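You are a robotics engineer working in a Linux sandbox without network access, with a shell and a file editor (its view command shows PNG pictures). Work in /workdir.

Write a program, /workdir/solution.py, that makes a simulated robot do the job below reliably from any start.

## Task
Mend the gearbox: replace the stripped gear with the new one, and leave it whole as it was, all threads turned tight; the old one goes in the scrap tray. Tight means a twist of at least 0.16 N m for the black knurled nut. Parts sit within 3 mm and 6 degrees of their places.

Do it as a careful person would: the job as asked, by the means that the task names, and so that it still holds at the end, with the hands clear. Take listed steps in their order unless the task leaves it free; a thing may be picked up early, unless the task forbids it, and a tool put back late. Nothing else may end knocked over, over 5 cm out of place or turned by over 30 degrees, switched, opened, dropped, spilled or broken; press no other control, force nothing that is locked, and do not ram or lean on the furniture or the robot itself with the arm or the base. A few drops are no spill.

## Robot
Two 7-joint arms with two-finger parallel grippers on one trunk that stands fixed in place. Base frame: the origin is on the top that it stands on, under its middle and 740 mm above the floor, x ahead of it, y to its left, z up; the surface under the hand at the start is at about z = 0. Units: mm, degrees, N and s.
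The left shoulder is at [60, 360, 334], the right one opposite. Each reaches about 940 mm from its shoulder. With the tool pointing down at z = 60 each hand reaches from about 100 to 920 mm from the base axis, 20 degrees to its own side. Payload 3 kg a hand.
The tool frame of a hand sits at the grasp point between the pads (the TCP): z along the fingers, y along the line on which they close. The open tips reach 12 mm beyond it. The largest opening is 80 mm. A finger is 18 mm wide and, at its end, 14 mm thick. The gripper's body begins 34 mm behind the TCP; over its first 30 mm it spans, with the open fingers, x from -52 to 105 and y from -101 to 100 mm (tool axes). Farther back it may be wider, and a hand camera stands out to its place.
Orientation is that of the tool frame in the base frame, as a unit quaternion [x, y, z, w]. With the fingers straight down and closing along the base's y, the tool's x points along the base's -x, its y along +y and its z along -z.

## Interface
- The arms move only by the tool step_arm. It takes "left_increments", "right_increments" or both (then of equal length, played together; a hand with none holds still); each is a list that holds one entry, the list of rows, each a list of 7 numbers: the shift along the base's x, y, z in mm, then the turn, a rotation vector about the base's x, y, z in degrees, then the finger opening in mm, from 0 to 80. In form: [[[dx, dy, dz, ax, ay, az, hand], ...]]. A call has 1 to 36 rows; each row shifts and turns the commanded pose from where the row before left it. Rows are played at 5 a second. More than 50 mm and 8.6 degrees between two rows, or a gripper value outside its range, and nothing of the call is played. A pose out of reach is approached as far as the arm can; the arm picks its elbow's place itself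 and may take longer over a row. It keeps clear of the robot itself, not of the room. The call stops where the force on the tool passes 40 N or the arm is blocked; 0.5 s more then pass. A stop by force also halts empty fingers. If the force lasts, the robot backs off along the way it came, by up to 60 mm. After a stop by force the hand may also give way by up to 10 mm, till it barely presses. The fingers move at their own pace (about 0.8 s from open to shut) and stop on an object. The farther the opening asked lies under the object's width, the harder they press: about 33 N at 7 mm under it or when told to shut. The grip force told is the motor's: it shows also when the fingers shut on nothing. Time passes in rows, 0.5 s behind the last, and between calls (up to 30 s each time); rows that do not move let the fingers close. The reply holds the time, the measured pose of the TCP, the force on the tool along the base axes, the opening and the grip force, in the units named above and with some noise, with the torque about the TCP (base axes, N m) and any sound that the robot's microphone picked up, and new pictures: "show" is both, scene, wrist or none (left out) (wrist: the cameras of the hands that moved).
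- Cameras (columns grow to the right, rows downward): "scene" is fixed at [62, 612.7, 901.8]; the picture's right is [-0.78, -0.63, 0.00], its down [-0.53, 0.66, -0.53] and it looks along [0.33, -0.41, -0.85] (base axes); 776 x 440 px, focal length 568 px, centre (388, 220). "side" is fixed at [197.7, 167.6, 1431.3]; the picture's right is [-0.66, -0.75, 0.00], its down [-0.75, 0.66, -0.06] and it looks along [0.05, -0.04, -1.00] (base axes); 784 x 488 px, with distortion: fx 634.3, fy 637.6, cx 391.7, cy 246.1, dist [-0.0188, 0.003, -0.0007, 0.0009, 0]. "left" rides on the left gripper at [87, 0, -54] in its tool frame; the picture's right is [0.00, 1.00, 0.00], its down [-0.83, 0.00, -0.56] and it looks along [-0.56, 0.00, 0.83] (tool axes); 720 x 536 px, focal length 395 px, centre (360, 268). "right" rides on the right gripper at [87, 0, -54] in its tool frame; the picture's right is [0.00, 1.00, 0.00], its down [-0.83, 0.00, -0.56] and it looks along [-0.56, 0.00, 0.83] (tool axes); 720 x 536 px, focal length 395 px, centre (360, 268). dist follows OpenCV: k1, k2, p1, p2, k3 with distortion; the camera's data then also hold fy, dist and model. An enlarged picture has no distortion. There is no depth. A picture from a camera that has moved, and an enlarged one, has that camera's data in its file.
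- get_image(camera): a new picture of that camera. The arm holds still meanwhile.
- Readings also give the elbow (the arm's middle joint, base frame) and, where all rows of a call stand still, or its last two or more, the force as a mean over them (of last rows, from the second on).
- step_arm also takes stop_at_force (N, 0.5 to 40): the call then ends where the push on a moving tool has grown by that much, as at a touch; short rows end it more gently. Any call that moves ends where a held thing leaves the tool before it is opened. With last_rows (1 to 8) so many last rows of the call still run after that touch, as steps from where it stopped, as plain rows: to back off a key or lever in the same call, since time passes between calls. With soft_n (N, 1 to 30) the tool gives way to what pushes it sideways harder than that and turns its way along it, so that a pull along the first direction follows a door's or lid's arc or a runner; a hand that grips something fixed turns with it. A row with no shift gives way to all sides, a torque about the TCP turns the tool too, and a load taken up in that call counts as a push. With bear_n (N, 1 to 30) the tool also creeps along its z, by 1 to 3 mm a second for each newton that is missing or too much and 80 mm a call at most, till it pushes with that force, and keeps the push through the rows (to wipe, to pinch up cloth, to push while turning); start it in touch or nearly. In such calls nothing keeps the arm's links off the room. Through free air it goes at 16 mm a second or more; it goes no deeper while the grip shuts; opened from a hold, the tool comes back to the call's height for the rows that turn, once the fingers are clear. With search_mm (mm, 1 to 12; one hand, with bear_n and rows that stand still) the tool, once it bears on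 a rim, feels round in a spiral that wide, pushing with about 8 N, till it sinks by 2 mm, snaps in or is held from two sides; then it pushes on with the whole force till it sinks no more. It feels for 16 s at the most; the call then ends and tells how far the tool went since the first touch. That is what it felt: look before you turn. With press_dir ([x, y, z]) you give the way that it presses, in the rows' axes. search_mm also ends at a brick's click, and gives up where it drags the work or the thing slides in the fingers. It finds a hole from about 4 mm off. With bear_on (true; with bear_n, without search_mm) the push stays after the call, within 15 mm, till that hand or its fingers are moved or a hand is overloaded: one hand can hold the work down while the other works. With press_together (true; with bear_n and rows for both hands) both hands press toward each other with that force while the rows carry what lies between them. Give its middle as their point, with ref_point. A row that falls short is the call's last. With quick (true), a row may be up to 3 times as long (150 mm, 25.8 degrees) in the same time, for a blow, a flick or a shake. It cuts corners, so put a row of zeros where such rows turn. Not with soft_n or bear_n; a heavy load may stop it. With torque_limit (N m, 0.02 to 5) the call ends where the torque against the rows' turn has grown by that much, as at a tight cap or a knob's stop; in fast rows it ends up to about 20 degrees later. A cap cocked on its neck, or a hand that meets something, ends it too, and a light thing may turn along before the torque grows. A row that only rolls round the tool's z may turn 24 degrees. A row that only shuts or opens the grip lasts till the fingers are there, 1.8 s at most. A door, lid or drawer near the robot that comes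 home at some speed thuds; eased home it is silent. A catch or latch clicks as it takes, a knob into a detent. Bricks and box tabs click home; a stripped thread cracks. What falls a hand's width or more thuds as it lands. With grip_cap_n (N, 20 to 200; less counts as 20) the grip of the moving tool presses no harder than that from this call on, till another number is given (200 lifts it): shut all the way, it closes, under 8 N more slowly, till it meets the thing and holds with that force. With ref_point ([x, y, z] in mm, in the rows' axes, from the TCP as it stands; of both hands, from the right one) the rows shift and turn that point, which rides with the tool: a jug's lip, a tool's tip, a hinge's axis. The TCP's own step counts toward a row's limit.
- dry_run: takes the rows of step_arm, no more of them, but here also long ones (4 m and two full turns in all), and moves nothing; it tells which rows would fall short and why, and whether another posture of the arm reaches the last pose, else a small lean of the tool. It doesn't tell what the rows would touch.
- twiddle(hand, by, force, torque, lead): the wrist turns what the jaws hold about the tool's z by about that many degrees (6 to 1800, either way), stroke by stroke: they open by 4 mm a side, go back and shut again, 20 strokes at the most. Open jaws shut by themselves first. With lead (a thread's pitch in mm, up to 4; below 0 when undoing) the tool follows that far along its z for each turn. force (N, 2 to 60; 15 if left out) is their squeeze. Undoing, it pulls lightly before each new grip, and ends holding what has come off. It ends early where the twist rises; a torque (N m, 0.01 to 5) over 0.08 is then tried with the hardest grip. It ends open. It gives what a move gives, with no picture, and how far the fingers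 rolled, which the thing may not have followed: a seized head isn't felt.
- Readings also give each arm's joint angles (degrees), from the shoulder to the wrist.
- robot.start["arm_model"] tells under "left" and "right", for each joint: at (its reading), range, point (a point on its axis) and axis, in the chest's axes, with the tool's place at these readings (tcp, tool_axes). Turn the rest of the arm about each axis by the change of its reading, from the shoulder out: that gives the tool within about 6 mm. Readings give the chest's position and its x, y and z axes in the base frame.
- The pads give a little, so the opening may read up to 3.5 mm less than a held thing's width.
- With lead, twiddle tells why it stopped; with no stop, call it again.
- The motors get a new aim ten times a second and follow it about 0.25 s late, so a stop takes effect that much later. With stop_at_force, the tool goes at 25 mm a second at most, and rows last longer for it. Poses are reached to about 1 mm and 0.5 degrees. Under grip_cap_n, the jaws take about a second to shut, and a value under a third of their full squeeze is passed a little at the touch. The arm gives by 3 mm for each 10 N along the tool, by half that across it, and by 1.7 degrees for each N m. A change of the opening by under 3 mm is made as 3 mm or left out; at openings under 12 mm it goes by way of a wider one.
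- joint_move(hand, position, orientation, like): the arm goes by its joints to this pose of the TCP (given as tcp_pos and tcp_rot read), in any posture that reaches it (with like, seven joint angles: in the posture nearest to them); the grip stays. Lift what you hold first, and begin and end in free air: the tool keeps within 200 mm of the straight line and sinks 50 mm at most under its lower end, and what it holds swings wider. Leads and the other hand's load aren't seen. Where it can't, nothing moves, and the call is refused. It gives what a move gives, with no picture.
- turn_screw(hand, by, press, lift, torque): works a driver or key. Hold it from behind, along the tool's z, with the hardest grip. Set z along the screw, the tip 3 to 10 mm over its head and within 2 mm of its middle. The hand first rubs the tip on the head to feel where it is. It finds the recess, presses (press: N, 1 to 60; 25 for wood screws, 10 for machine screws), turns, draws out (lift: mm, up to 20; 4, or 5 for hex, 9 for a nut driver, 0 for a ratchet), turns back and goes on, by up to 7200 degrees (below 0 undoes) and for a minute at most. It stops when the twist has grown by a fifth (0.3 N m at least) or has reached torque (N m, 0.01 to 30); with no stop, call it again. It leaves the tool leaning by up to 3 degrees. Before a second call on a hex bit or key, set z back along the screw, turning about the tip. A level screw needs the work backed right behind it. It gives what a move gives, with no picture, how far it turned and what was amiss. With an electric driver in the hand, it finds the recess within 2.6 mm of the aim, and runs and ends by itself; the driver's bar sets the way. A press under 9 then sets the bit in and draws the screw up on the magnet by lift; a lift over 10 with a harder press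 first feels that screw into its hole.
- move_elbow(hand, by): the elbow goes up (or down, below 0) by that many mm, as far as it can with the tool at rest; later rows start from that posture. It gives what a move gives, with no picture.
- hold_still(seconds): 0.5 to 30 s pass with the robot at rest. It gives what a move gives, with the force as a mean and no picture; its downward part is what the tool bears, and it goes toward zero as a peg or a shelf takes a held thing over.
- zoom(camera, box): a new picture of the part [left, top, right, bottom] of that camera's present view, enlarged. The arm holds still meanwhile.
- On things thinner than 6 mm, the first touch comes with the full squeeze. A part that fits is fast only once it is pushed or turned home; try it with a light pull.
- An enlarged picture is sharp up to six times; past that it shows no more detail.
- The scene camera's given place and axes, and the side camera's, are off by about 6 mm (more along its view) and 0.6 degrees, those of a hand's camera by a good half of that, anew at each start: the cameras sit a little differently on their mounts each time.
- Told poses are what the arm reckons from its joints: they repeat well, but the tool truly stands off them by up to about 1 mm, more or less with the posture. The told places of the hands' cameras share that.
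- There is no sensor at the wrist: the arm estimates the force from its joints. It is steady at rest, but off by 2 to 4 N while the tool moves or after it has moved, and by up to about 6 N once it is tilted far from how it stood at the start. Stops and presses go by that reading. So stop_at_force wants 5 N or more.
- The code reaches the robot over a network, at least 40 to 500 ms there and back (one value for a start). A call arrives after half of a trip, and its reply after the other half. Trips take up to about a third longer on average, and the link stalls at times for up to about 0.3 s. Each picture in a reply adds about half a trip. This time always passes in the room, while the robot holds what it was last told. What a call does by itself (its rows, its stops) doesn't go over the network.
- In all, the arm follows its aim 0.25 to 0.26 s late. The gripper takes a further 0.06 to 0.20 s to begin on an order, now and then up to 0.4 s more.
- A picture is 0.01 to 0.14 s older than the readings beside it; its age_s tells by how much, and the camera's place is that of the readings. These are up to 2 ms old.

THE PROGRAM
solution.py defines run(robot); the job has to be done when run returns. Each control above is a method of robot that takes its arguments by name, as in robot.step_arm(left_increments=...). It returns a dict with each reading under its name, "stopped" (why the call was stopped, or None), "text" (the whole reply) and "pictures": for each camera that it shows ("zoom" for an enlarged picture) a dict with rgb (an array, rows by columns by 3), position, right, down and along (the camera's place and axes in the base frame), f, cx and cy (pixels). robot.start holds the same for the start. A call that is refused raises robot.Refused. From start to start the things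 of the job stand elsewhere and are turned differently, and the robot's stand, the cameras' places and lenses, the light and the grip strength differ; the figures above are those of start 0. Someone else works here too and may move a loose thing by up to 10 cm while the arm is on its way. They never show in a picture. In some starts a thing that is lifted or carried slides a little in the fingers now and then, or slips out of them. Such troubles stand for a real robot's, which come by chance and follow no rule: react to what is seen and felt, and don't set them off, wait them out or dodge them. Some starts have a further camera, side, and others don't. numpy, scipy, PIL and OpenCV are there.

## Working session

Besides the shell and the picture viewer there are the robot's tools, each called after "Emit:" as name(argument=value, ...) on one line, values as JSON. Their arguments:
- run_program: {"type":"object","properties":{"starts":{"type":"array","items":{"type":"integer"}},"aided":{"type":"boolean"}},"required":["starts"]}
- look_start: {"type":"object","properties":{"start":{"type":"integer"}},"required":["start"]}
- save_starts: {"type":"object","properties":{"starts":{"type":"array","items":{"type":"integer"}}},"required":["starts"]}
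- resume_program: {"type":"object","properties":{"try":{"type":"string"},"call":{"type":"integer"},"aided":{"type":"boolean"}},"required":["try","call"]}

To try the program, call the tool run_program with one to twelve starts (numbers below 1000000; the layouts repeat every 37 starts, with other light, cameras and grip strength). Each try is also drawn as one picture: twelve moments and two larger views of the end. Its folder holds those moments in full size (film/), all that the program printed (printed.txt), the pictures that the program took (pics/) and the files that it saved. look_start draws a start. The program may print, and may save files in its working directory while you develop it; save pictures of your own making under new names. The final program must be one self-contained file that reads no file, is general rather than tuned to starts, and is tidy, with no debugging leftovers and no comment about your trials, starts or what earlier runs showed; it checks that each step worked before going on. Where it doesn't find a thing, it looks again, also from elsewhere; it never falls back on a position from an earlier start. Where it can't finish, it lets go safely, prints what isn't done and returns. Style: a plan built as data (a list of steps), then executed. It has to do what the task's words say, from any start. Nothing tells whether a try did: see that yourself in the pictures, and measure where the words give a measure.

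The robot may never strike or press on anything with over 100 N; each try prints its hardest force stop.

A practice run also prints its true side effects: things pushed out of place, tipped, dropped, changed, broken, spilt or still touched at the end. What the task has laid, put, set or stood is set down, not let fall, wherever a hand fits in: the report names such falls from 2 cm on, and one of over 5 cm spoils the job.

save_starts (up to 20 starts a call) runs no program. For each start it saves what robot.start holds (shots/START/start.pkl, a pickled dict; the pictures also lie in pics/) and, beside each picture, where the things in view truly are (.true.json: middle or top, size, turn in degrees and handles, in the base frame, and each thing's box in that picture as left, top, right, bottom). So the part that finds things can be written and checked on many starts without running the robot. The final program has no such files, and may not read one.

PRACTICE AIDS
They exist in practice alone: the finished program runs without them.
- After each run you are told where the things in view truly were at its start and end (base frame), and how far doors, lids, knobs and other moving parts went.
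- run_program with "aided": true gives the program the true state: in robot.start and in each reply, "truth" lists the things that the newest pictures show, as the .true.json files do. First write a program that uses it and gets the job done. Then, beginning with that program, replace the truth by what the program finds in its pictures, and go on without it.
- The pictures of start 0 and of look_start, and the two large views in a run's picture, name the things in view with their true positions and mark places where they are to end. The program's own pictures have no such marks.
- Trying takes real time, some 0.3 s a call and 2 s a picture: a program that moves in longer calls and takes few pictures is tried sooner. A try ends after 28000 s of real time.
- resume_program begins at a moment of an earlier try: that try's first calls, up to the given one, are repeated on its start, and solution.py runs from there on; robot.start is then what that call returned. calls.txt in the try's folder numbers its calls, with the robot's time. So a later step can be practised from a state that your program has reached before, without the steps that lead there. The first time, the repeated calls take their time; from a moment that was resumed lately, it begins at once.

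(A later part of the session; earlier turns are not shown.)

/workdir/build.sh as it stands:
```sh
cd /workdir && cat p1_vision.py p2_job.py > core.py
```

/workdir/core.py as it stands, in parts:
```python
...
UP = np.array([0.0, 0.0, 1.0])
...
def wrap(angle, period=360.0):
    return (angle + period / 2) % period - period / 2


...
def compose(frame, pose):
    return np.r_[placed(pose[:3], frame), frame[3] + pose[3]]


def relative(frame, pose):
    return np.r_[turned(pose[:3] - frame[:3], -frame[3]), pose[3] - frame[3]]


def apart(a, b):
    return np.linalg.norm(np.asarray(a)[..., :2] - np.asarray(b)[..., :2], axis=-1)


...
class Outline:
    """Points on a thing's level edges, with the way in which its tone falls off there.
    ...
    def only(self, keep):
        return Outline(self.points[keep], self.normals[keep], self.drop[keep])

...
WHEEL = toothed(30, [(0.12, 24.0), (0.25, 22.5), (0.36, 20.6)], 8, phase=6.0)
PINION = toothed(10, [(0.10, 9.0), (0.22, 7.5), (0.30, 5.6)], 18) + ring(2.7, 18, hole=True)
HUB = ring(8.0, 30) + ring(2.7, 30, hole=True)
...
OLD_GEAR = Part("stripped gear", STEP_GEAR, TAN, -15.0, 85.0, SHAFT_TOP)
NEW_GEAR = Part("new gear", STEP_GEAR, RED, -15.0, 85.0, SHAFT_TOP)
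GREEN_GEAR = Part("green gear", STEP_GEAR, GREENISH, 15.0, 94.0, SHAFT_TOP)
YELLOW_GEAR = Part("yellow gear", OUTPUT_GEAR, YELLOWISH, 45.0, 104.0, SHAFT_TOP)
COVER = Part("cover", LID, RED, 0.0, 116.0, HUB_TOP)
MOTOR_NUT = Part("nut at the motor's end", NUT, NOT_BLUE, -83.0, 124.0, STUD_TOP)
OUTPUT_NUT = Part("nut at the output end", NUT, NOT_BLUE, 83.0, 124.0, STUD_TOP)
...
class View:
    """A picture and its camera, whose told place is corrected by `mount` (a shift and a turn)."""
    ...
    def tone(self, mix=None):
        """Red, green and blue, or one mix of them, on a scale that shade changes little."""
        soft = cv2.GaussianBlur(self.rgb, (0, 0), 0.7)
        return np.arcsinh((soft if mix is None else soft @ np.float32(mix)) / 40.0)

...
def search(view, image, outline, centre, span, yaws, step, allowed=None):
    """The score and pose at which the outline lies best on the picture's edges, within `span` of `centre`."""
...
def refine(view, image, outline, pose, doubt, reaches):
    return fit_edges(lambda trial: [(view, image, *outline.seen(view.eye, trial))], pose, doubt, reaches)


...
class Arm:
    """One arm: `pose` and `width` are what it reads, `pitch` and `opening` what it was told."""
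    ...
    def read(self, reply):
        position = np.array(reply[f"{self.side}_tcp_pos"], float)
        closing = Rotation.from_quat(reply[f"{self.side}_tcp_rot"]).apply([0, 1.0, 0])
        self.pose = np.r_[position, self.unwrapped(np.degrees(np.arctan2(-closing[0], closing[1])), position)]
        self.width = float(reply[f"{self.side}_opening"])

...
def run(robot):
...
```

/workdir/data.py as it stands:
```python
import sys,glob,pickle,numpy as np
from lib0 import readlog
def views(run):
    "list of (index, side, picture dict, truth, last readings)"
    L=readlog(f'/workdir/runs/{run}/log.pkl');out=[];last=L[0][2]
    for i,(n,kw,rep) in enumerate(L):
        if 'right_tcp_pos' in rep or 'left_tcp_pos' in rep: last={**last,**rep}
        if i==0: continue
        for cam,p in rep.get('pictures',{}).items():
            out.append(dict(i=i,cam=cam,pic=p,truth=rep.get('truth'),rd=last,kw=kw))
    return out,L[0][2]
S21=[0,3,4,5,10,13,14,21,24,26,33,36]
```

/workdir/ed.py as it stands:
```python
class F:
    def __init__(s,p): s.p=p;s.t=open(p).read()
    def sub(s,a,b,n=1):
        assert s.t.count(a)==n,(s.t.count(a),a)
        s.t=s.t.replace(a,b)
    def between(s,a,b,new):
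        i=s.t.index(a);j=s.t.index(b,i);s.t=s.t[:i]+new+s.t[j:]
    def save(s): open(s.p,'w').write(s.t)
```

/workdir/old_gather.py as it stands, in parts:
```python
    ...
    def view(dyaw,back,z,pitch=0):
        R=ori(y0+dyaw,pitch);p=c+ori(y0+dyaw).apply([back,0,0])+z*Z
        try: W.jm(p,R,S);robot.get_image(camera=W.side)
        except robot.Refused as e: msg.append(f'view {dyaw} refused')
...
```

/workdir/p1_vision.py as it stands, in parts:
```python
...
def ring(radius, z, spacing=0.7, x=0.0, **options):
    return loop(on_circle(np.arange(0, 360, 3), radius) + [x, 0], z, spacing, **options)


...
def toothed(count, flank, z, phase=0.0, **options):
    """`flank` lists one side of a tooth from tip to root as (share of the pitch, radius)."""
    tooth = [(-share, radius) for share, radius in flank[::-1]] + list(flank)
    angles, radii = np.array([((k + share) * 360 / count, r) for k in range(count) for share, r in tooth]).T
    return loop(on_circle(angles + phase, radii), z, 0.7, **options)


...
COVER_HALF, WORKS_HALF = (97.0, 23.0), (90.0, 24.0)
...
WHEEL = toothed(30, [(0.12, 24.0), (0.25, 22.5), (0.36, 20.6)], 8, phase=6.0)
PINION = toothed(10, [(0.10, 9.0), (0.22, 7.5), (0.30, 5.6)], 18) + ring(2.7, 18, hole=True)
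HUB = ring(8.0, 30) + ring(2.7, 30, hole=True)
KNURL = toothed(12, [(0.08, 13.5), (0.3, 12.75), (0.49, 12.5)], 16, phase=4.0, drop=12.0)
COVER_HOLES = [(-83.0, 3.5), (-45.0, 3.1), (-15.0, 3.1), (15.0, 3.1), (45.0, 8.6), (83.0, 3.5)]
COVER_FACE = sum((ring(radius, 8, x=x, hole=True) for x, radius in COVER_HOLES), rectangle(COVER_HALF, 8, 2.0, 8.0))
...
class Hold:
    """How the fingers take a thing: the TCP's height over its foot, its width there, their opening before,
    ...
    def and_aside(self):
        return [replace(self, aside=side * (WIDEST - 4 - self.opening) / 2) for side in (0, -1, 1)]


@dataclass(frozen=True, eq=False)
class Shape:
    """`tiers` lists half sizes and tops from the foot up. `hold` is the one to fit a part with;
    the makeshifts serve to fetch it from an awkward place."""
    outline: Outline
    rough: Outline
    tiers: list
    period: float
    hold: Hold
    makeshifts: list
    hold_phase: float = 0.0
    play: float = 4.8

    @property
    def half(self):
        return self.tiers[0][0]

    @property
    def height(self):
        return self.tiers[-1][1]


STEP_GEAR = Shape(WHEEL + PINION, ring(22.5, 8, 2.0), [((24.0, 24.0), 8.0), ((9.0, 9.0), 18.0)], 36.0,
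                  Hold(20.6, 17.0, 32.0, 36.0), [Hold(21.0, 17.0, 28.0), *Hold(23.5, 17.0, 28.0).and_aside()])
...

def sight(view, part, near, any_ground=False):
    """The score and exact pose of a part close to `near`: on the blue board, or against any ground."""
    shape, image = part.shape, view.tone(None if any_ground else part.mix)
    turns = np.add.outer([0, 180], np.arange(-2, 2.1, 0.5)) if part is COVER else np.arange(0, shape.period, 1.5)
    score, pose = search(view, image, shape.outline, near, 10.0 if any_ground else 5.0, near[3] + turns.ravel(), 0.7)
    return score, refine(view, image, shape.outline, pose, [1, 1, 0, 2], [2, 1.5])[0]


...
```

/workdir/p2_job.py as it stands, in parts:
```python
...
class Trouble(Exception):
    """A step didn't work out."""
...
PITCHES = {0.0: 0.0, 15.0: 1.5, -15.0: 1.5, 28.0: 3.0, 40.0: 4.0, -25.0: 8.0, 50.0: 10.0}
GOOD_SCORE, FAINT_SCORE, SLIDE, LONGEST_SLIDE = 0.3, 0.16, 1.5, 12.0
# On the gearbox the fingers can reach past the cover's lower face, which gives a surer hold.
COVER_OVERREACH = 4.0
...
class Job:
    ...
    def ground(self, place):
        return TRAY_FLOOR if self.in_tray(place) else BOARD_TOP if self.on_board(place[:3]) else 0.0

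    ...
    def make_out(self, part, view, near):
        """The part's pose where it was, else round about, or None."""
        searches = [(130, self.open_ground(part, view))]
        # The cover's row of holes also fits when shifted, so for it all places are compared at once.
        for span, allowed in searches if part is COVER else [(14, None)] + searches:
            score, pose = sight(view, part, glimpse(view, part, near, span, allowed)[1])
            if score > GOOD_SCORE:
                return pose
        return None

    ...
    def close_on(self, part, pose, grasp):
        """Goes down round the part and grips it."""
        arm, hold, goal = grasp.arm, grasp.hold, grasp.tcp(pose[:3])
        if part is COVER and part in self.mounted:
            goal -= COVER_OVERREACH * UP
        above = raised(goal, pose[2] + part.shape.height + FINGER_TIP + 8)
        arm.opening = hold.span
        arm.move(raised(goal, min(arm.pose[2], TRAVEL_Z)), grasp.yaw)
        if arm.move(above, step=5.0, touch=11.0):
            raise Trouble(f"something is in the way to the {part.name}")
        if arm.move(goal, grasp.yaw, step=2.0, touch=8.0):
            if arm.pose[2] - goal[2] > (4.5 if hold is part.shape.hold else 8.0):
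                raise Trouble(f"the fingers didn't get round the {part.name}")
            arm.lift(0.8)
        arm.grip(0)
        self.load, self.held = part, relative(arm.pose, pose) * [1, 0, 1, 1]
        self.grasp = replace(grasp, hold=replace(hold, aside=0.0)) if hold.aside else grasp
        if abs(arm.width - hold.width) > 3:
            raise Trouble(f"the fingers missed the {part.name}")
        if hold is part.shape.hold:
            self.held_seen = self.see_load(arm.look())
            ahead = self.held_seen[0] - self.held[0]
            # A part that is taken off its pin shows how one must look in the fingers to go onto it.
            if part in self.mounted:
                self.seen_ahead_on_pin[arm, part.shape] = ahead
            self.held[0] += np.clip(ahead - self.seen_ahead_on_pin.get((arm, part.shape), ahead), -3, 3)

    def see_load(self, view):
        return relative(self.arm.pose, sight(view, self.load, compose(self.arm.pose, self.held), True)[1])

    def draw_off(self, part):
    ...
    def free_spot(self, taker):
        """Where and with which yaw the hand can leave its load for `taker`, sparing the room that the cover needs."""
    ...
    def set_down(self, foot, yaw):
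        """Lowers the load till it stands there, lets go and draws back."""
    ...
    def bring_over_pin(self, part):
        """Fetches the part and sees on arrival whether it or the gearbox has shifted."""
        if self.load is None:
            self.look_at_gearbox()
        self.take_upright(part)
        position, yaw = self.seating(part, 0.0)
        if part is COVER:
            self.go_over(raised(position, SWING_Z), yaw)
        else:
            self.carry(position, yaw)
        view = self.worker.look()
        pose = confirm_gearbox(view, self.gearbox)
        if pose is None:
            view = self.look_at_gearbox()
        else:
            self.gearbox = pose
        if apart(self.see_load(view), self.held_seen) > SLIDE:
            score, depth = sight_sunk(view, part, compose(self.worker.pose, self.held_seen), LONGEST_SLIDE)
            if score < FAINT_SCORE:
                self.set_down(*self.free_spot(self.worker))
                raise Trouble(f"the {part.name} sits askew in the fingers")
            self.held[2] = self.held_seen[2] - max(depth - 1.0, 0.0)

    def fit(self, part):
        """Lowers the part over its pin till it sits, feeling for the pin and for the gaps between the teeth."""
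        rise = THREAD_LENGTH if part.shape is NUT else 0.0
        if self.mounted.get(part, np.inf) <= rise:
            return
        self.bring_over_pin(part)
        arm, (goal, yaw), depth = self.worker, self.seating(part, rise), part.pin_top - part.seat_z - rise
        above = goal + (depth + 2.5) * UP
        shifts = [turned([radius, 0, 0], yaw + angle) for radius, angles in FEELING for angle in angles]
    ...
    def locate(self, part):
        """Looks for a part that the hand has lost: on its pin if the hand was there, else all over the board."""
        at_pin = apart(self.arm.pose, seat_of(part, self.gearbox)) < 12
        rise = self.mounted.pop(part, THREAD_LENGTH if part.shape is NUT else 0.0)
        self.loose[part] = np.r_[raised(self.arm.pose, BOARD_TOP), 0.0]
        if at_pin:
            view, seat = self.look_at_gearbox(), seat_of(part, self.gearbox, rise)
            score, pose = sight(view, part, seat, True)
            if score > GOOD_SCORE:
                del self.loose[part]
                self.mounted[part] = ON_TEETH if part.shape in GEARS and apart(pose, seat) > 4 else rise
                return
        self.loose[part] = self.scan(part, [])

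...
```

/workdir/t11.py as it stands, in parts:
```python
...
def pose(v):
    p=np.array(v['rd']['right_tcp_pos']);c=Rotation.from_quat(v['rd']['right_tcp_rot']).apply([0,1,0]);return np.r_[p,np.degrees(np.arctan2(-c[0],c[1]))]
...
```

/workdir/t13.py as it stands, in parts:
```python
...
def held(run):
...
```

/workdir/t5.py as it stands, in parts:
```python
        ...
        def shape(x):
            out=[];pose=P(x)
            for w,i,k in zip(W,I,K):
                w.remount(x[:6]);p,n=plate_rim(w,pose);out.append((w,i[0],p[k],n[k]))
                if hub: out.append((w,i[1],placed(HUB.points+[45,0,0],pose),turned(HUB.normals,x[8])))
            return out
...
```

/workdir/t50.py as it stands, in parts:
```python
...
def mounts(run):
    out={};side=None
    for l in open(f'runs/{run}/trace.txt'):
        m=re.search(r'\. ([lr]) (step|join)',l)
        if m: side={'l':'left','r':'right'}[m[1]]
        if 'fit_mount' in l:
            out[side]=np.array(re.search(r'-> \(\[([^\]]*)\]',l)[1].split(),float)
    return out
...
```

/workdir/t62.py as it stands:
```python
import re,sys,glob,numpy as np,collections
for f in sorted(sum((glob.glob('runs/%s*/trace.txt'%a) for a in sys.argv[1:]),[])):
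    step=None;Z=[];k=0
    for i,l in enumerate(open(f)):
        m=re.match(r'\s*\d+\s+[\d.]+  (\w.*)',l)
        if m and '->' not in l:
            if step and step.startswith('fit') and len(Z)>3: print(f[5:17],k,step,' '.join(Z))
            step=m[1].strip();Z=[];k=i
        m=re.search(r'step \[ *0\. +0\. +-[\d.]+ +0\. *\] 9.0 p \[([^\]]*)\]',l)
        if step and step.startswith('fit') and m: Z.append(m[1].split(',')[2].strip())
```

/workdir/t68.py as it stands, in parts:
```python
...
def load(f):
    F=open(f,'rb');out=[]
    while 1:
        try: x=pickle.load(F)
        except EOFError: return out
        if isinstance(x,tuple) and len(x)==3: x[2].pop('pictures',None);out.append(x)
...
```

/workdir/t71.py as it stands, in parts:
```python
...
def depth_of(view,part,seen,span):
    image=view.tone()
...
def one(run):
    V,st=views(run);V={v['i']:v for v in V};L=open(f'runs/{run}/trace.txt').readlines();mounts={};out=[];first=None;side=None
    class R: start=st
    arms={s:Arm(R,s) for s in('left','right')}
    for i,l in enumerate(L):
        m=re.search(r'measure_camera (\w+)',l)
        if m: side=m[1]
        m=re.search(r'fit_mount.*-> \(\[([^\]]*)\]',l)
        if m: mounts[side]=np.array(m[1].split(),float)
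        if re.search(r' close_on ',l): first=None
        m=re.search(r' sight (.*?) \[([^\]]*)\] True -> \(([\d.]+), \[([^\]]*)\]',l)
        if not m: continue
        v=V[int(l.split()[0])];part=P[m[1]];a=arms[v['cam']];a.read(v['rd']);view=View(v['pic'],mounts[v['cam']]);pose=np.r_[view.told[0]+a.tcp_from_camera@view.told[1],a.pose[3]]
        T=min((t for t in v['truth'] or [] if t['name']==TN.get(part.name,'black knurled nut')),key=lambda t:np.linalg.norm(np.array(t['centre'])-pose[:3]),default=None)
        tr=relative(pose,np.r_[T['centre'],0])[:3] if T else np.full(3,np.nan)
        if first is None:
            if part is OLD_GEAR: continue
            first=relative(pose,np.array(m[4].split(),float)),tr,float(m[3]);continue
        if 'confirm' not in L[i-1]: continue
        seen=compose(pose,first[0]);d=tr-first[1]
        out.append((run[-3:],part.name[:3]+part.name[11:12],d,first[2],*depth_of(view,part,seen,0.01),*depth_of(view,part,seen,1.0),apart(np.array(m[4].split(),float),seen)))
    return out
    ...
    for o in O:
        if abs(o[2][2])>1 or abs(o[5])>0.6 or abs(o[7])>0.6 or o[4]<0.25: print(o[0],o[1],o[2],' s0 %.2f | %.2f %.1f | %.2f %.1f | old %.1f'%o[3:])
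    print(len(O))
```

View /workdir/v/m.png

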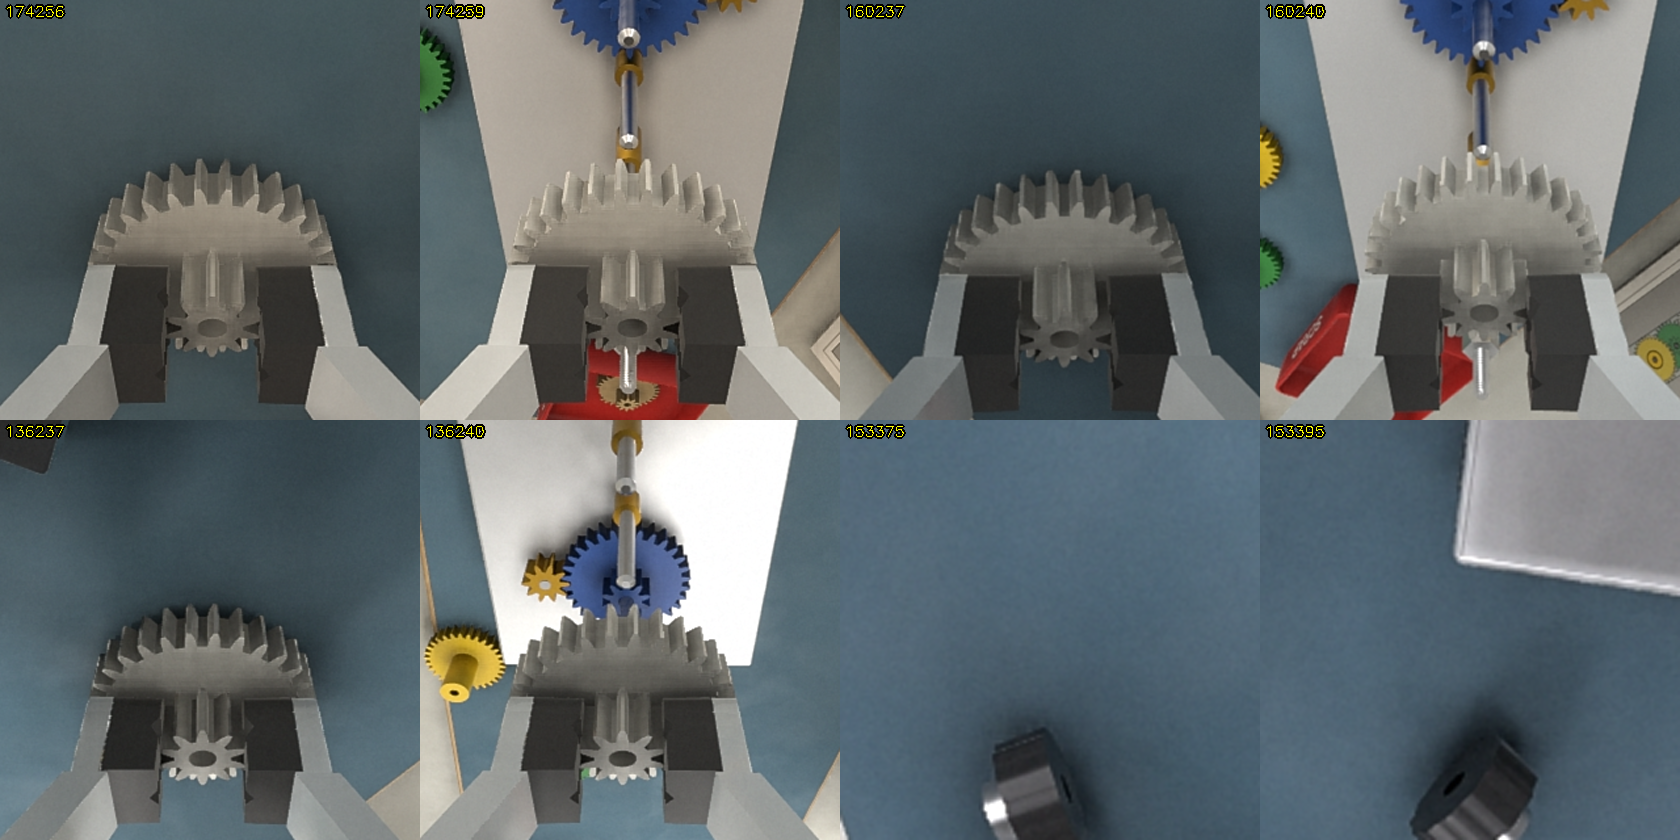

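```bash
cd /workdir; cat > t72.py <<'E'
# in-hand outlines for the gears
import re,sys,glob,pickle,numpy as np,cv2
from core import *
from data import views
from multiprocessing import Pool
cv2.setNumThreads(1)
np.set_printoptions(precision=1,suppress=True,linewidth=200)
P={p.name:p for p in (OLD_GEAR,NEW_GEAR,GREEN_GEAR,YELLOW_GEAR,COVER,MOTOR_NUT,OUTPUT_NUT)}
TN={'new gear':'new gear','green gear':'green gear','yellow gear':'yellow output gear','stripped gear':'stripped gear'}
def gather(run):
    V,st=views(run);V={v['i']:v for v in V};L=open(f'runs/{run}/trace.txt').readlines();mounts={};out=[];side=None
    class R: start=st
    arms={s:Arm(R,s) for s in('left','right')}
    for i,l in enumerate(L):
        m=re.search(r'measure_camera (\w+)',l)
        if m: side=m[1]
        m=re.search(r'fit_mount.*-> \(\[([^\]]*)\]',l)
        if m: mounts[side]=np.array(m[1].split(),float)
        m=re.search(r' close_on .*? \[([^\]]*)\]',l)
        if m: first=True;onpin=float(m[1].split()[2])>50
        m=re.search(r' sight (.*?) \[([^\]]*)\] True -> \(([\d.]+), \[([^\]]*)\]',l)
        if not m or m[1] not in TN: continue
        if not first and 'confirm' not in L[i-1]: continue
        v=V[int(l.split()[0])];a=arms[v['cam']];a.read(v['rd']);view=View(v['pic'],mounts[v['cam']]);pose=np.r_[view.told[0]+a.tcp_from_camera@view.told[1],a.pose[3]]
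        T=min((t for t in v['truth'] or [] if t['name']==TN[m[1]]),key=lambda t:np.linalg.norm(np.array(t['centre'])-pose[:3]),default=None)
        tr=relative(pose,np.r_[T['centre'],T['yaw']]) if T else np.full(4,np.nan)
        out.append(dict(run=run[-3:],i=v['i'],part=m[1],first=first,onpin=onpin,pic=v['pic'],mount=mounts[v['cam']],pose=pose,held=relative(pose,np.array(m[2].split(),float)),true=tr));first=False
    return out
if __name__=='__main__':
    runs=sorted(r[5:] for a in sys.argv[1:] for r in glob.glob('runs/%s*'%a))
    with Pool(2) as Q: O=sum(Q.map(gather,runs,1),[])
    pickle.dump(O,open('v/inhand.pkl','wb'));print(len(O))
E
python3 t72.py 041
cat > t73.py <<'E'
import pickle,numpy as np,cv2,collections
from core import *
from multiprocessing import Pool
cv2.setNumThreads(1)
np.set_printoptions(precision=2,suppress=True,linewidth=200)
P={p.name:p for p in (OLD_GEAR,NEW_GEAR,GREEN_GEAR,YELLOW_GEAR)}
O=pickle.load(open('v/inhand.pkl','rb'))
def lowered(o,z): return Outline(o.points*[1,1,0]+z*UP,o.normals,o.drop)
ARC=WHEEL.only(WHEEL.points[:,0]<-9)
FOOT=lowered(ARC,0);FOOT=FOOT.only(np.sum(FOOT.normals[:,:2]*([-87,0]-FOOT.points[:,:2]),1)>0)
def variants(part):
    top=HUB if part is YELLOW_GEAR else PINION
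    return {'all':WHEEL+top,'arc':ARC+top,'arc+foot':ARC+FOOT+top,'foot':FOOT+top,'top':top}
def one(k):
    o=O[k];part=P[o['part']];view=View(o['pic'],o['mount']);image=view.tone();held=o['held'].copy();held[3]=wrap(held[3],part.shape.period);near=compose(o['pose'],held);res={}
    for n,ol in variants(part).items():
        turns=near[3]+np.arange(-6,6.1,1.5)
        s,p=search(view,image,ol,near,10.,turns,0.7)
        s2,_=search(view,image,ol,near,10.,turns,0.7,lambda q:apart(q,p)>2)
        p=refine(view,image,ol,p,[1,1,0,2],[2,1.5])[0]
        res[n]=(s,s2,relative(o['pose'],p))
    return res
if __name__=='__main__':
    with Pool(2) as Q: R=Q.map(one,range(len(O)),4)
    pickle.dump(R,open('v/inhand_res.pkl','wb'))
    for n in R[0]:
        print('==',n);G=collections.defaultdict(list)
        for k,(o,r) in enumerate(zip(O,R)):
            s,s2,p=r[n]
            if o['first']: G[o['part'][:3],'pin' if o['onpin'] else 'board'].append((s,s/s2,p[0]-o['held'][0]))
            elif not abs(o['true'][2]-O[k-1]['true'][2])>2: G[o['part'][:3],'over'].append((s,s/s2,apart(p,R[k-1][n][2])))
        for g,v in sorted(G.items()):
            v=np.array(v);print(g,len(v),'score min %.2f med %.2f | ratio min %.2f med %.2f | d med %.2f range %.2f..%.2f'%(v[:,0].min(),np.median(v[:,0]),v[:,1].min(),np.median(v[:,1]),np.median(v[:,2]),v[:,2].min(),v[:,2].max()))
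E
time python3 t73.py
```

```text
115
== all
('gre', 'board') 12 score min 0.22 med 0.31 | ratio min 1.94 med 2.43 | d med 0.37 range -0.36..1.17
('gre', 'over') 12 score min 0.12 med 0.16 | ratio min 1.21 med 1.63 | d med 0.17 range 0.06..0.77
('gre', 'pin') 12 score min 0.13 med 0.16 | ratio min 1.10 med 1.49 | d med 0.75 range -0.53..2.52
('new', 'board') 15 score min 0.23 med 0.31 | ratio min 1.74 med 2.45 | d med 0.91 range -0.52..1.46
('new', 'over') 13 score min 0.12 med 0.18 | ratio min 1.11 med 1.47 | d med 0.14 range 0.02..1.58
('str', 'pin') 12 score min 0.13 med 0.15 | ratio min 1.00 med 1.31 | d med 0.51 range -8.73..1.48
('yel', 'board') 13 score min 0.43 med 0.46 | ratio min 1.59 med 2.19 | d med 0.65 range -0.56..2.23
('yel', 'over') 12 score min 0.22 med 0.27 | ratio min 1.40 med 1.85 | d med 0.13 range 0.07..0.68
('yel', 'pin') 12 score min 0.22 med 0.28 | ratio min 1.61 med 1.97 | d med -0.28 range -1.69..0.97
== arc
('gre', 'board') 12 score min 0.38 med 0.54 | ratio min 2.14 med 2.70 | d med 0.39 range -0.34..1.23
('gre', 'over') 12 score min 0.23 med 0.30 | ratio min 1.51 med 1.82 | d med 0.09 range 0.01..0.67
('gre', 'pin') 12 score min 0.21 med 0.29 | ratio min 1.28 med 1.79 | d med 0.78 range -0.50..2.55
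('new', 'board') 15 score min 0.35 med 0.51 | ratio min 1.62 med 2.28 | d med 0.92 range -0.52..1.54
('new', 'over') 13 score min 0.22 med 0.32 | ratio min 1.32 med 1.79 | d med 0.09 range 0.03..1.34
('str', 'pin') 12 score min 0.19 med 0.25 | ratio min 1.08 med 1.46 | d med 0.57 range -1.00..1.49
('yel', 'board') 13 score min 0.74 med 0.76 | ratio min 1.56 med 1.88 | d med 0.66 range -0.56..2.25
('yel', 'over') 12 score min 0.42 med 0.53 | ratio min 1.54 med 1.88 | d med 0.13 range 0.05..0.68
('yel', 'pin') 12 score min 0.48 med 0.55 | ratio min 1.59 med 1.93 | d med -0.34 range -1.66..0.96
== arc+foot
('gre', 'board') 12 score min 0.33 med 0.43 | ratio min 2.00 med 2.91 | d med 0.44 range -0.28..1.25
('gre', 'over') 12 score min 0.28 med 0.32 | ratio min 1.96 med 2.35 | d med 0.12 range 0.01..0.17
('gre', 'pin') 12 score min 0.20 med 0.27 | ratio min 1.43 med 1.87 | d med 0.83 range -0.42..2.54
('new', 'board') 15 score min 0.32 med 0.46 | ratio min 1.64 med 2.26 | d med 0.90 range -0.52..1.60
('new', 'over') 13 score min 0.15 med 0.31 | ratio min 1.06 med 2.04 | d med 0.10 range 0.03..0.25
('str', 'pin') 12 score min 0.17 med 0.23 | ratio min 1.13 med 1.49 | d med 0.69 range -0.96..1.56
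('yel', 'board') 13 score min 0.60 med 0.63 | ratio min 1.66 med 1.89 | d med 0.69 range -0.49..2.25
('yel', 'over') 12 score min 0.42 med 0.49 | ratio min 1.37 med 1.72 | d med 0.09 range 0.04..0.38
('yel', 'pin') 12 score min 0.39 med 0.45 | ratio min 1.49 med 2.02 | d med 0.04 range -1.62..1.06
== foot
('gre', 'board') 12 score min 0.27 med 0.32 | ratio min 1.66 med 2.52 | d med 0.44 range -0.34..1.23
('gre', 'over') 12 score min 0.37 med 0.44 | ratio min 2.68 med 2.92 | d med 0.09 range 0.01..0.18
('gre', 'pin') 12 score min 0.17 med 0.32 | ratio min 1.18 med 2.03 | d med 0.80 range -0.81..2.56
('new', 'board') 15 score min 0.24 med 0.35 | ratio min 1.31 med 2.40 | d med 0.93 range -0.57..1.53
('new', 'over') 13 score min 0.20 med 0.39 | ratio min 1.52 med 2.24 | d med 0.06 range 0.03..0.16
('str', 'pin') 12 score min 0.12 med 0.23 | ratio min 1.01 med 1.38 | d med 0.79 range -0.62..3.02
('yel', 'board') 13 score min 0.54 med 0.58 | ratio min 1.49 med 1.91 | d med 0.73 range -0.51..2.37
('yel', 'over') 12 score min 0.51 med 0.60 | ratio min 1.45 med 1.90 | d med 0.13 range 0.06..0.92
('yel', 'pin') 12 score min 0.38 med 0.46 | ratio min 1.50 med 1.97 | d med 0.03 range -1.73..0.90
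== top
('gre', 'board') 12 score min 0.40 med 0.47 | ratio min 2.25 med 2.69 | d med 0.36 range -0.49..1.20
('gre', 'over') 12 score min 0.39 med 0.47 | ratio min 2.32 med 2.61 | d med 0.09 range 0.00..0.13
('gre', 'pin') 12 score min 0.24 med 0.34 | ratio min 1.49 med 1.90 | d med 0.78 range -0.57..2.58
('new', 'board') 15 score min 0.21 med 0.37 | ratio min 1.18 med 1.96 | d med 0.96 range -0.59..1.49
('new', 'over') 13 score min 0.28 med 0.45 | ratio min 1.45 med 2.07 | d med 0.10 range 0.02..0.18
('str', 'pin') 12 score min 0.16 med 0.23 | ratio min 1.01 med 1.31 | d med 0.56 range -8.22..1.45
('yel', 'board') 13 score min 0.81 med 0.90 | ratio min 1.63 med 2.12 | d med 0.67 range -0.73..2.49
('yel', 'over') 12 score min 0.77 med 0.82 | ratio min 1.46 med 2.15 | d med 0.15 range 0.02..0.77
('yel', 'pin') 12 score min 0.66 med 0.77 | ratio min 1.66 med 2.22 | d med -0.40 range -1.78..0.87
real	0m16.553s
user	0m31.616s
sys	0m0.318s
```

```bash
cd /workdir; cat > t74.py <<'E'
import re,glob,collections,numpy as np,sys
G=collections.defaultdict(list)
for f in sorted(sum((glob.glob('runs/%s*/trace.txt'%a) for a in sys.argv[1:]),[])):
    L=open(f).readlines()
    for i,l in enumerate(L):
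        m=re.search(r' sight (.*?) \[([^\]]*)\] -> \(([\d.]+),',l)
        if m and 'make_out  ->' in L[i+1] and float(m[3])>0.3: G[m[1][:8]].append((float(m[3]),f[5:8]+f[14:17]+':'+l.split()[0]))
for k,v in G.items(): v.sort();print(k,len(v),'median',v[len(v)//2][0],v[:14])
E
python3 t74.py 035 037 038 039 040 041
python3 - <<'E'
import re
t=open('/workdir/t73.py').read()
t=t.replace("return {'all':WHEEL+top,'arc':ARC+top,'arc+foot':ARC+FOOT+top,'foot':FOOT+top,'top':top}","SIL=Outline(ARC.points,ARC.normals,ARC.drop+8)\n    return {'sil':SIL+top,'sil2':SIL+top+top,'foot':FOOT+top}")
open('/workdir/t73.py','w').write(t)
E
python3 t73.py
```

```text
new gear 116 median 0.73 [(0.36, '040159:459'), (0.37, '040159:379'), (0.37, '040159:425'), (0.37, '040159:483'), (0.37, '040159:513'), (0.37, '040159:548'), (0.37, '040159:560'), (0.38, '040159:355'), (0.38, '040159:367'), (0.38, '040159:395'), (0.38, '040159:437'), (0.38, '040159:501'), (0.38, '040159:572'), (0.38, '040159:588')]
green ge 46 median 0.65 [(0.56, '041152:260'), (0.57, '040152:273'), (0.59, '041162:272'), (0.61, '039179:301'), (0.62, '038141:249'), (0.62, '039149:307'), (0.62, '040156:253'), (0.62, '040161:273'), (0.63, '038132:249'), (0.63, '038133:321'), (0.63, '038135:277'), (0.63, '038136:268'), (0.63, '040155:293'), (0.63, '041134:254')]
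yellow g 47 median 0.73 [(0.68, '038141:268'), (0.68, '040152:303'), (0.69, '039145:267'), (0.69, '039179:341'), (0.7, '038136:296'), (0.7, '039144:290'), (0.7, '039146:320'), (0.7, '039179:323'), (0.7, '040154:317'), (0.7, '040156:276'), (0.7, '041136:321'), (0.7, '041152:296'), (0.7, '041162:295'), (0.71, '038132:271')]
cover 56 median 0.67 [(0.33, '039145:292'), (0.5, '040156:311'), (0.55, '039145:296'), (0.62, '039145:311'), (0.63, '038141:320'), (0.63, '038141:336'), (0.64, '038140:341'), (0.64, '038141:287'), (0.64, '038141:305'), (0.64, '038141:352'), (0.64, '039144:309'), (0.64, '039145:286'), (0.64, '039179:360'), (0.65, '038136:315')]
nut at t 100 median 0.61 [(0.31, '041153:597'), (0.31, '041153:613'), (0.37, '041153:395'), (0.38, '041153:375'), (0.38, '041153:432'), (0.39, '041153:416'), (0.4, '041153:411'), (0.53, '040152:372'), (0.53, '040152:416'), (0.54, '040152:394'), (0.55, '039174:350'), (0.55, '041174:407'), (0.56, '038132:418'), (0.56, '038141:476')]
stripped 21 median 0.66 [(0.37, '039137:263'), (0.62, '040159:280'), (0.63, '040157:268'), (0.64, '038137:242'), (0.64, '038137:346'), (0.64, '038137:398'), (0.65, '038137:385'), (0.66, '038137:268'), (0.66, '038137:294'), (0.66, '038137:307'), (0.66, '038137:320'), (0.66, '038137:333'), (0.66, '038137:359'), (0.66, '038137:372')]
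== sil
('gre', 'board') 12 score min 0.32 med 0.37 | ratio min 2.30 med 2.78 | d med 0.39 range -0.35..1.19
('gre', 'over') 12 score min 0.35 med 0.40 | ratio min 2.09 med 2.74 | d med 0.09 range 0.01..0.17
('gre', 'pin') 12 score min 0.22 med 0.31 | ratio min 1.53 med 1.95 | d med 0.81 range -0.51..2.55
('new', 'board') 15 score min 0.30 med 0.42 | ratio min 1.63 med 2.69 | d med 0.88 range -0.60..1.47
('new', 'over') 13 score min 0.21 med 0.38 | ratio min 1.49 med 2.19 | d med 0.09 range 0.02..0.17
('str', 'pin') 12 score min 0.14 med 0.23 | ratio min 1.03 med 1.48 | d med 0.50 range -7.67..1.56
('yel', 'board') 13 score min 0.57 med 0.60 | ratio min 1.74 med 1.98 | d med 0.71 range -0.63..2.31
('yel', 'over') 12 score min 0.46 med 0.56 | ratio min 1.42 med 1.70 | d med 0.13 range 0.03..0.87
('yel', 'pin') 12 score min 0.39 med 0.48 | ratio min 1.54 med 2.01 | d med -0.24 range -1.74..0.99
== sil2
('gre', 'board') 12 score min 0.33 med 0.40 | ratio min 2.22 med 3.07 | d med 0.38 range -0.40..1.21
('gre', 'over') 12 score min 0.37 med 0.43 | ratio min 2.20 med 2.91 | d med 0.08 range 0.00..0.13
('gre', 'pin') 12 score min 0.23 med 0.32 | ratio min 1.64 med 2.17 | d med 0.78 range -0.54..2.56
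('new', 'board') 15 score min 0.27 med 0.40 | ratio min 1.72 med 2.63 | d med 0.93 range -0.59..1.45
('new', 'over') 13 score min 0.22 med 0.40 | ratio min 1.50 med 2.44 | d med 0.08 range 0.01..0.17
('str', 'pin') 12 score min 0.13 med 0.23 | ratio min 1.01 med 1.43 | d med 0.58 range -7.24..1.54
('yel', 'board') 13 score min 0.65 med 0.68 | ratio min 1.50 med 2.06 | d med 0.70 range -0.67..2.35
('yel', 'over') 12 score min 0.55 med 0.63 | ratio min 1.64 med 1.96 | d med 0.13 range 0.01..0.85
('yel', 'pin') 12 score min 0.47 med 0.56 | ratio min 1.64 med 2.07 | d med -0.33 range -1.75..0.92
== foot
('gre', 'board') 12 score min 0.27 med 0.32 | ratio min 1.66 med 2.52 | d med 0.44 range -0.34..1.23
('gre', 'over') 12 score min 0.37 med 0.44 | ratio min 2.68 med 2.92 | d med 0.09 range 0.01..0.18
('gre', 'pin') 12 score min 0.17 med 0.32 | ratio min 1.18 med 2.03 | d med 0.80 range -0.81..2.56
('new', 'board') 15 score min 0.24 med 0.35 | ratio min 1.31 med 2.40 | d med 0.93 range -0.57..1.53
('new', 'over') 13 score min 0.20 med 0.39 | ratio min 1.52 med 2.24 | d med 0.06 range 0.03..0.16
('str', 'pin') 12 score min 0.12 med 0.23 | ratio min 1.01 med 1.38 | d med 0.79 range -0.62..3.02
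('yel', 'board') 13 score min 0.54 med 0.58 | ratio min 1.49 med 1.91 | d med 0.73 range -0.51..2.37
('yel', 'over') 12 score min 0.51 med 0.60 | ratio min 1.45 med 1.90 | d med 0.13 range 0.06..0.92
('yel', 'pin') 12 score min 0.38 med 0.46 | ratio min 1.50 med 1.97 | d med 0.03 range -1.73..0.90
```

```bash
cd /workdir; cat > e67.py <<'E'
from ed import F
f=F('p1_vision.py')
f.sub('''PINION = toothed''','''NEAR_TEETH = replace(WHEEL, drop=WHEEL.drop + 8).only(WHEEL.points[:, 0] < -9)
PINION = toothed''')
f.sub('''KNURL = toothed(12, [(0.08, 13.5), (0.3, 12.75), (0.49, 12.5)], 16, phase=4.0, drop=12.0)
''','''KNURL = toothed(12, [(0.08, 13.5), (0.3, 12.75), (0.49, 12.5)], 16, phase=4.0, drop=12.0) + ring(3.3, 16)
''')
f.sub('''    """`tiers` lists half sizes and tops from the foot up. `hold` is the one to fit a part with;
    the makeshifts serve to fetch it from an awkward place."""
    outline: Outline
''','''    """`gripped` is the part of the outline that shows between the fingers. `tiers` lists half sizes and tops from
    the foot up. `hold` is the one to fit a part with; the makeshifts serve to fetch it from an awkward place."""
    outline: Outline
    gripped: Outline
''')
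f.between('STEP_GEAR = Shape(','@dataclass(frozen=True, eq=False)\nclass Part','''STEP_GEAR = Shape(WHEEL + PINION, NEAR_TEETH + PINION, ring(22.5, 8, 2.0), [((24.0, 24.0), 8.0), ((9.0, 9.0), 18.0)],
                  36.0, Hold(20.6, 17.0, 32.0, 36.0), [Hold(21.0, 17.0, 28.0), *Hold(23.5, 17.0, 28.0).and_aside()])
OUTPUT_GEAR = Shape(WHEEL + HUB, NEAR_TEETH + HUB, ring(22.5, 8, 2.0), [((24.0, 24.0), 8.0), ((8.0, 8.0), 30.0)],
                    12.0, Hold(27.0, 15.5, 34.0, 12.0), [Hold(24.0, 15.5, 28.0), *Hold(31.0, 15.5, 28.0).and_aside()])
GEARS = STEP_GEAR, OUTPUT_GEAR
LID = Shape(COVER_FACE, COVER_FACE, COVER_FACE, [(COVER_HALF, 8.0)], 360.0, Hold(12.8, 45.5, 62.0, 180.0),
            [Hold(12.8, 45.5, 56.0, 180.0, ahead) for ahead in (0, 30, -30, 55, -55, 80, -80)])
NUT = Shape(KNURL, KNURL, ring(13.0, 16, 2.0, drop=12.0), [((13.5, 13.5), 16.0)], 30.0,
            Hold(16.0, 26.0, 40.0, 30.0), [Hold(19.5, 26.0, 36.0), *Hold(14.5, 26.0, 36.0).and_aside()],
            hold_phase=19.0, play=1.3)


''')
i=f.t.index('def sight(view, part, near')
f.t=f.t[:i]+'''def sight(view, part, near, any_ground=False, gripped=False):
    """The score and exact pose of a part close to `near`: on the blue board, or against any ground."""
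    shape, image = part.shape, view.tone(None if any_ground else part.mix)
    outline, turns = shape.gripped if gripped else shape.outline, np.arange(0, shape.period, 1.5) - shape.period / 2
    if part is COVER:
        turns = np.add.outer([0] if gripped else [0, 180], np.arange(-2, 2.1, 0.5)).ravel()
    score, pose = search(view, image, outline, near, 10.0 if any_ground else 5.0, near[3] + turns, 0.7)
    return score, refine(view, image, outline, pose, [1, 1, 0, 2], [2, 1.5])[0]


def sight_sunk(view, part, pose, deepest):
    """The score with which a gripped part shows straight under that pose, and how far under it."""
    image, turns = view.tone(), pose[3] + np.arange(-3, 3.1, 1.0)
    return max((search(view, image, part.shape.gripped, pose - [0, 0, depth, 0], 0.0, turns, 0.7)[0], depth)
               for depth in np.arange(0, deepest, 0.25))
'''
f.save()
f=F('p2_job.py')
f.sub('''GOOD_SCORE, FAINT_SCORE, SLIDE, LONGEST_SLIDE = 0.3, 0.16, 1.5, 12.0
''','''GOOD_SCORE, FAIR_SCORE, FAINT_SCORE, LONGEST_SLIDE = 0.46, 0.3, 0.15, 12.0
''')
f.sub('''            if score > GOOD_SCORE:
                del self.loose[part]''','''            if score > FAIR_SCORE:
                del self.loose[part]''')
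f.sub('''        self.load, self.held = part, relative(arm.pose, pose) * [1, 0, 1, 1]
''','''        along, _, under, twist = relative(arm.pose, pose)
        self.load, self.held = part, np.array([along, 0.0, under, wrap(twist, part.shape.period)])
''')
f.sub('''                self.seen_ahead_on_pin[arm, part.shape] = ahead
''','''                self.seen_ahead_on_pin.setdefault((arm, part.shape), ahead)
''')
f.sub('''        return relative(self.arm.pose, sight(view, self.load, compose(self.arm.pose, self.held), True)[1])
''','''        _, pose = sight(view, self.load, compose(self.arm.pose, self.held), any_ground=True, gripped=True)
        return relative(self.arm.pose, pose)
''')
f.between('''        if apart(self.see_load(view), self.held_seen) > SLIDE:''','''    def fit(self, part):''','''        score, slide = sight_sunk(view, part, compose(self.worker.pose, self.held_seen), LONGEST_SLIDE)
        if score < FAINT_SCORE:
            self.set_down(*self.free_spot(self.worker))
            raise Trouble(f"the {part.name} sits askew in the fingers")
        self.held[2] = self.held_seen[2] - max(slide - 0.5, 0.0)

''')
f.sub("score, pose = sight(view, part, seat, True)","score, pose = sight(view, part, seat, any_ground=True)")
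f.save()
E
python3 e67.py; sh build.sh
python3 - <<'E'
t=open('/workdir/t71.py').read()
t=t.replace("first=relative(pose,np.array(m[4].split(),float)),tr,float(m[3]);continue","near=np.array(m[2].split(),float);near[3]=pose[3]+wrap(near[3]-pose[3],part.shape.period);s,q=sight(view,part,near,True,True);first=relative(pose,q),tr,s;continue")
t=t.replace("*depth_of(view,part,seen,0.01),*depth_of(view,part,seen,1.0)","*sight_sunk(view,part,seen,12.),0,0")
t=t.replace("abs(o[5])>0.6 or abs(o[7])>0.6 or o[4]<0.25","abs(o[5])>0.6 or o[4]<0.28").replace("%.2f %.1f | %.2f %.1f | old","%.2f %.2f | %d %d | old")
open('/workdir/t71.py','w').write(t)
E
time python3 t71.py 040 041; python3 t62.py 041
```

```text
152 nutm [-1.2  0.4 -9.9]  s0 0.72 | 0.82 10.25 | 0 0 | old 9.7
152 nutm [-0.2 -0.1 -0.7]  s0 0.70 | 0.70 1.50 | 0 0 | old 2.7
152 nutm [-0.8  0.5 -4.4]  s0 0.69 | 0.79 4.75 | 0 0 | old 7.6
153 nuto [-0.6  0.3 -3.2]  s0 0.70 | 0.77 3.75 | 0 0 | old 5.3
155 nuto [ 0.3 -0.3 -1.3]  s0 0.73 | 0.87 2.25 | 0 0 | old 3.7
155 nuto [ 0.8  0.7 -6.2]  s0 0.73 | 0.81 7.25 | 0 0 | old 9.8
157 nutm [-1.1 -0.9 -2.3]  s0 0.62 | 0.84 2.50 | 0 0 | old 4.4
159 new [-0.   0.5 -3.8]  s0 0.50 | 0.36 3.50 | 0 0 | old 8.5
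160 cov [-0.3  0.7  0.1]  s0 0.54 | 0.28 0.00 | 0 0 | old 6.7
160 cov [-0.3  0.2 -4.9]  s0 0.60 | 0.35 6.50 | 0 0 | old 7.4
162 new [ 0.6  0.8 -2.3]  s0 0.50 | 0.34 3.25 | 0 0 | old 4.9
162 new [ 1.3  0.8 -4.4]  s0 0.15 | 0.06 4.00 | 0 0 | old 9.3
162 new [0.2 0.5 0.2]  s0 0.19 | 0.16 0.00 | 0 0 | old 8.9
162 new [ 0.6 -0.2 -0.1]  s0 0.16 | 0.15 1.00 | 0 0 | old 10.6
162 new [ 0.9  0.9 -0.7]  s0 0.15 | 0.13 1.75 | 0 0 | old 9.9
162 new [0.4 0.9 0.1]  s0 0.14 | 0.13 0.75 | 0 0 | old 10.4
134 cov [-0.7  0.1 -0.2]  s0 0.70 | 0.48 0.75 | 0 0 | old 0.7
149 yel [-0.6  0.8 -0.9]  s0 0.60 | 0.35 0.75 | 0 0 | old 0.9
151 cov [ 0.   0.8 -2.3]  s0 0.72 | 0.56 2.75 | 0 0 | old 1.4
153 nutm [-0.4 -0.3 -0.1]  s0 0.40 | 0.30 5.50 | 0 0 | old 3.5
155 nutm [-0.7  1.9 -0.7]  s0 0.76 | 0.85 1.50 | 0 0 | old 2.4
157 cov [ 0.7 -0.7 -3.1]  s0 0.53 | 0.42 2.75 | 0 0 | old 7.2
159 new [-0.2  0.2 -4.6]  s0 0.45 | 0.28 4.50 | 0 0 | old 6.3
160 new [ 0.3  0.7 -4.9]  s0 0.38 | 0.24 5.50 | 0 0 | old 8.1
162 new [0.6 0.2 0.4]  s0 0.44 | 0.24 0.25 | 0 0 | old 0.1
174 new [ 0.6 -0.5 -0.4]  s0 0.38 | 0.21 0.00 | 0 0 | old 2.1
174 new [ 0.5 -0.4  0.8]  s0 0.43 | 0.22 0.00 | 0 0 | old 1.3
147
041_start136 335 fit new gear 112.4 112.7 112.3 112.4 112.3 112.5
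041_start136 529 fit cover 145.3 145.3 145.0 128.3
041_start151 334 fit new gear 141.2 142.0 142.0 106.2
041_start151 385 fit green gear 141.7 141.5 140.8 115.3
041_start151 476 fit cover 148.7 148.4 148.3 131.5
041_start152 382 fit green gear 141.4 141.2 140.4 141.2 141.3 115.0
041_start152 439 fit yellow gear 146.5 148.2 147.3 130.9
041_start152 677 fit nut at the output end 148.4 148.1 148.5 148.4 148.5 148.6 148.6 148.4 148.6 148.5 148.3 145.6
041_start153 441 fit green gear 140.0 140.1 140.1 114.4
041_start157 499 fit cover 135.4 135.6 135.8 135.7 135.6 135.4 135.7 135.3 135.5 135.6 135.3 135.4 135.9 135.5 131.7
real	1m13.616s
user	2m17.409s
sys	0m2.039s
```

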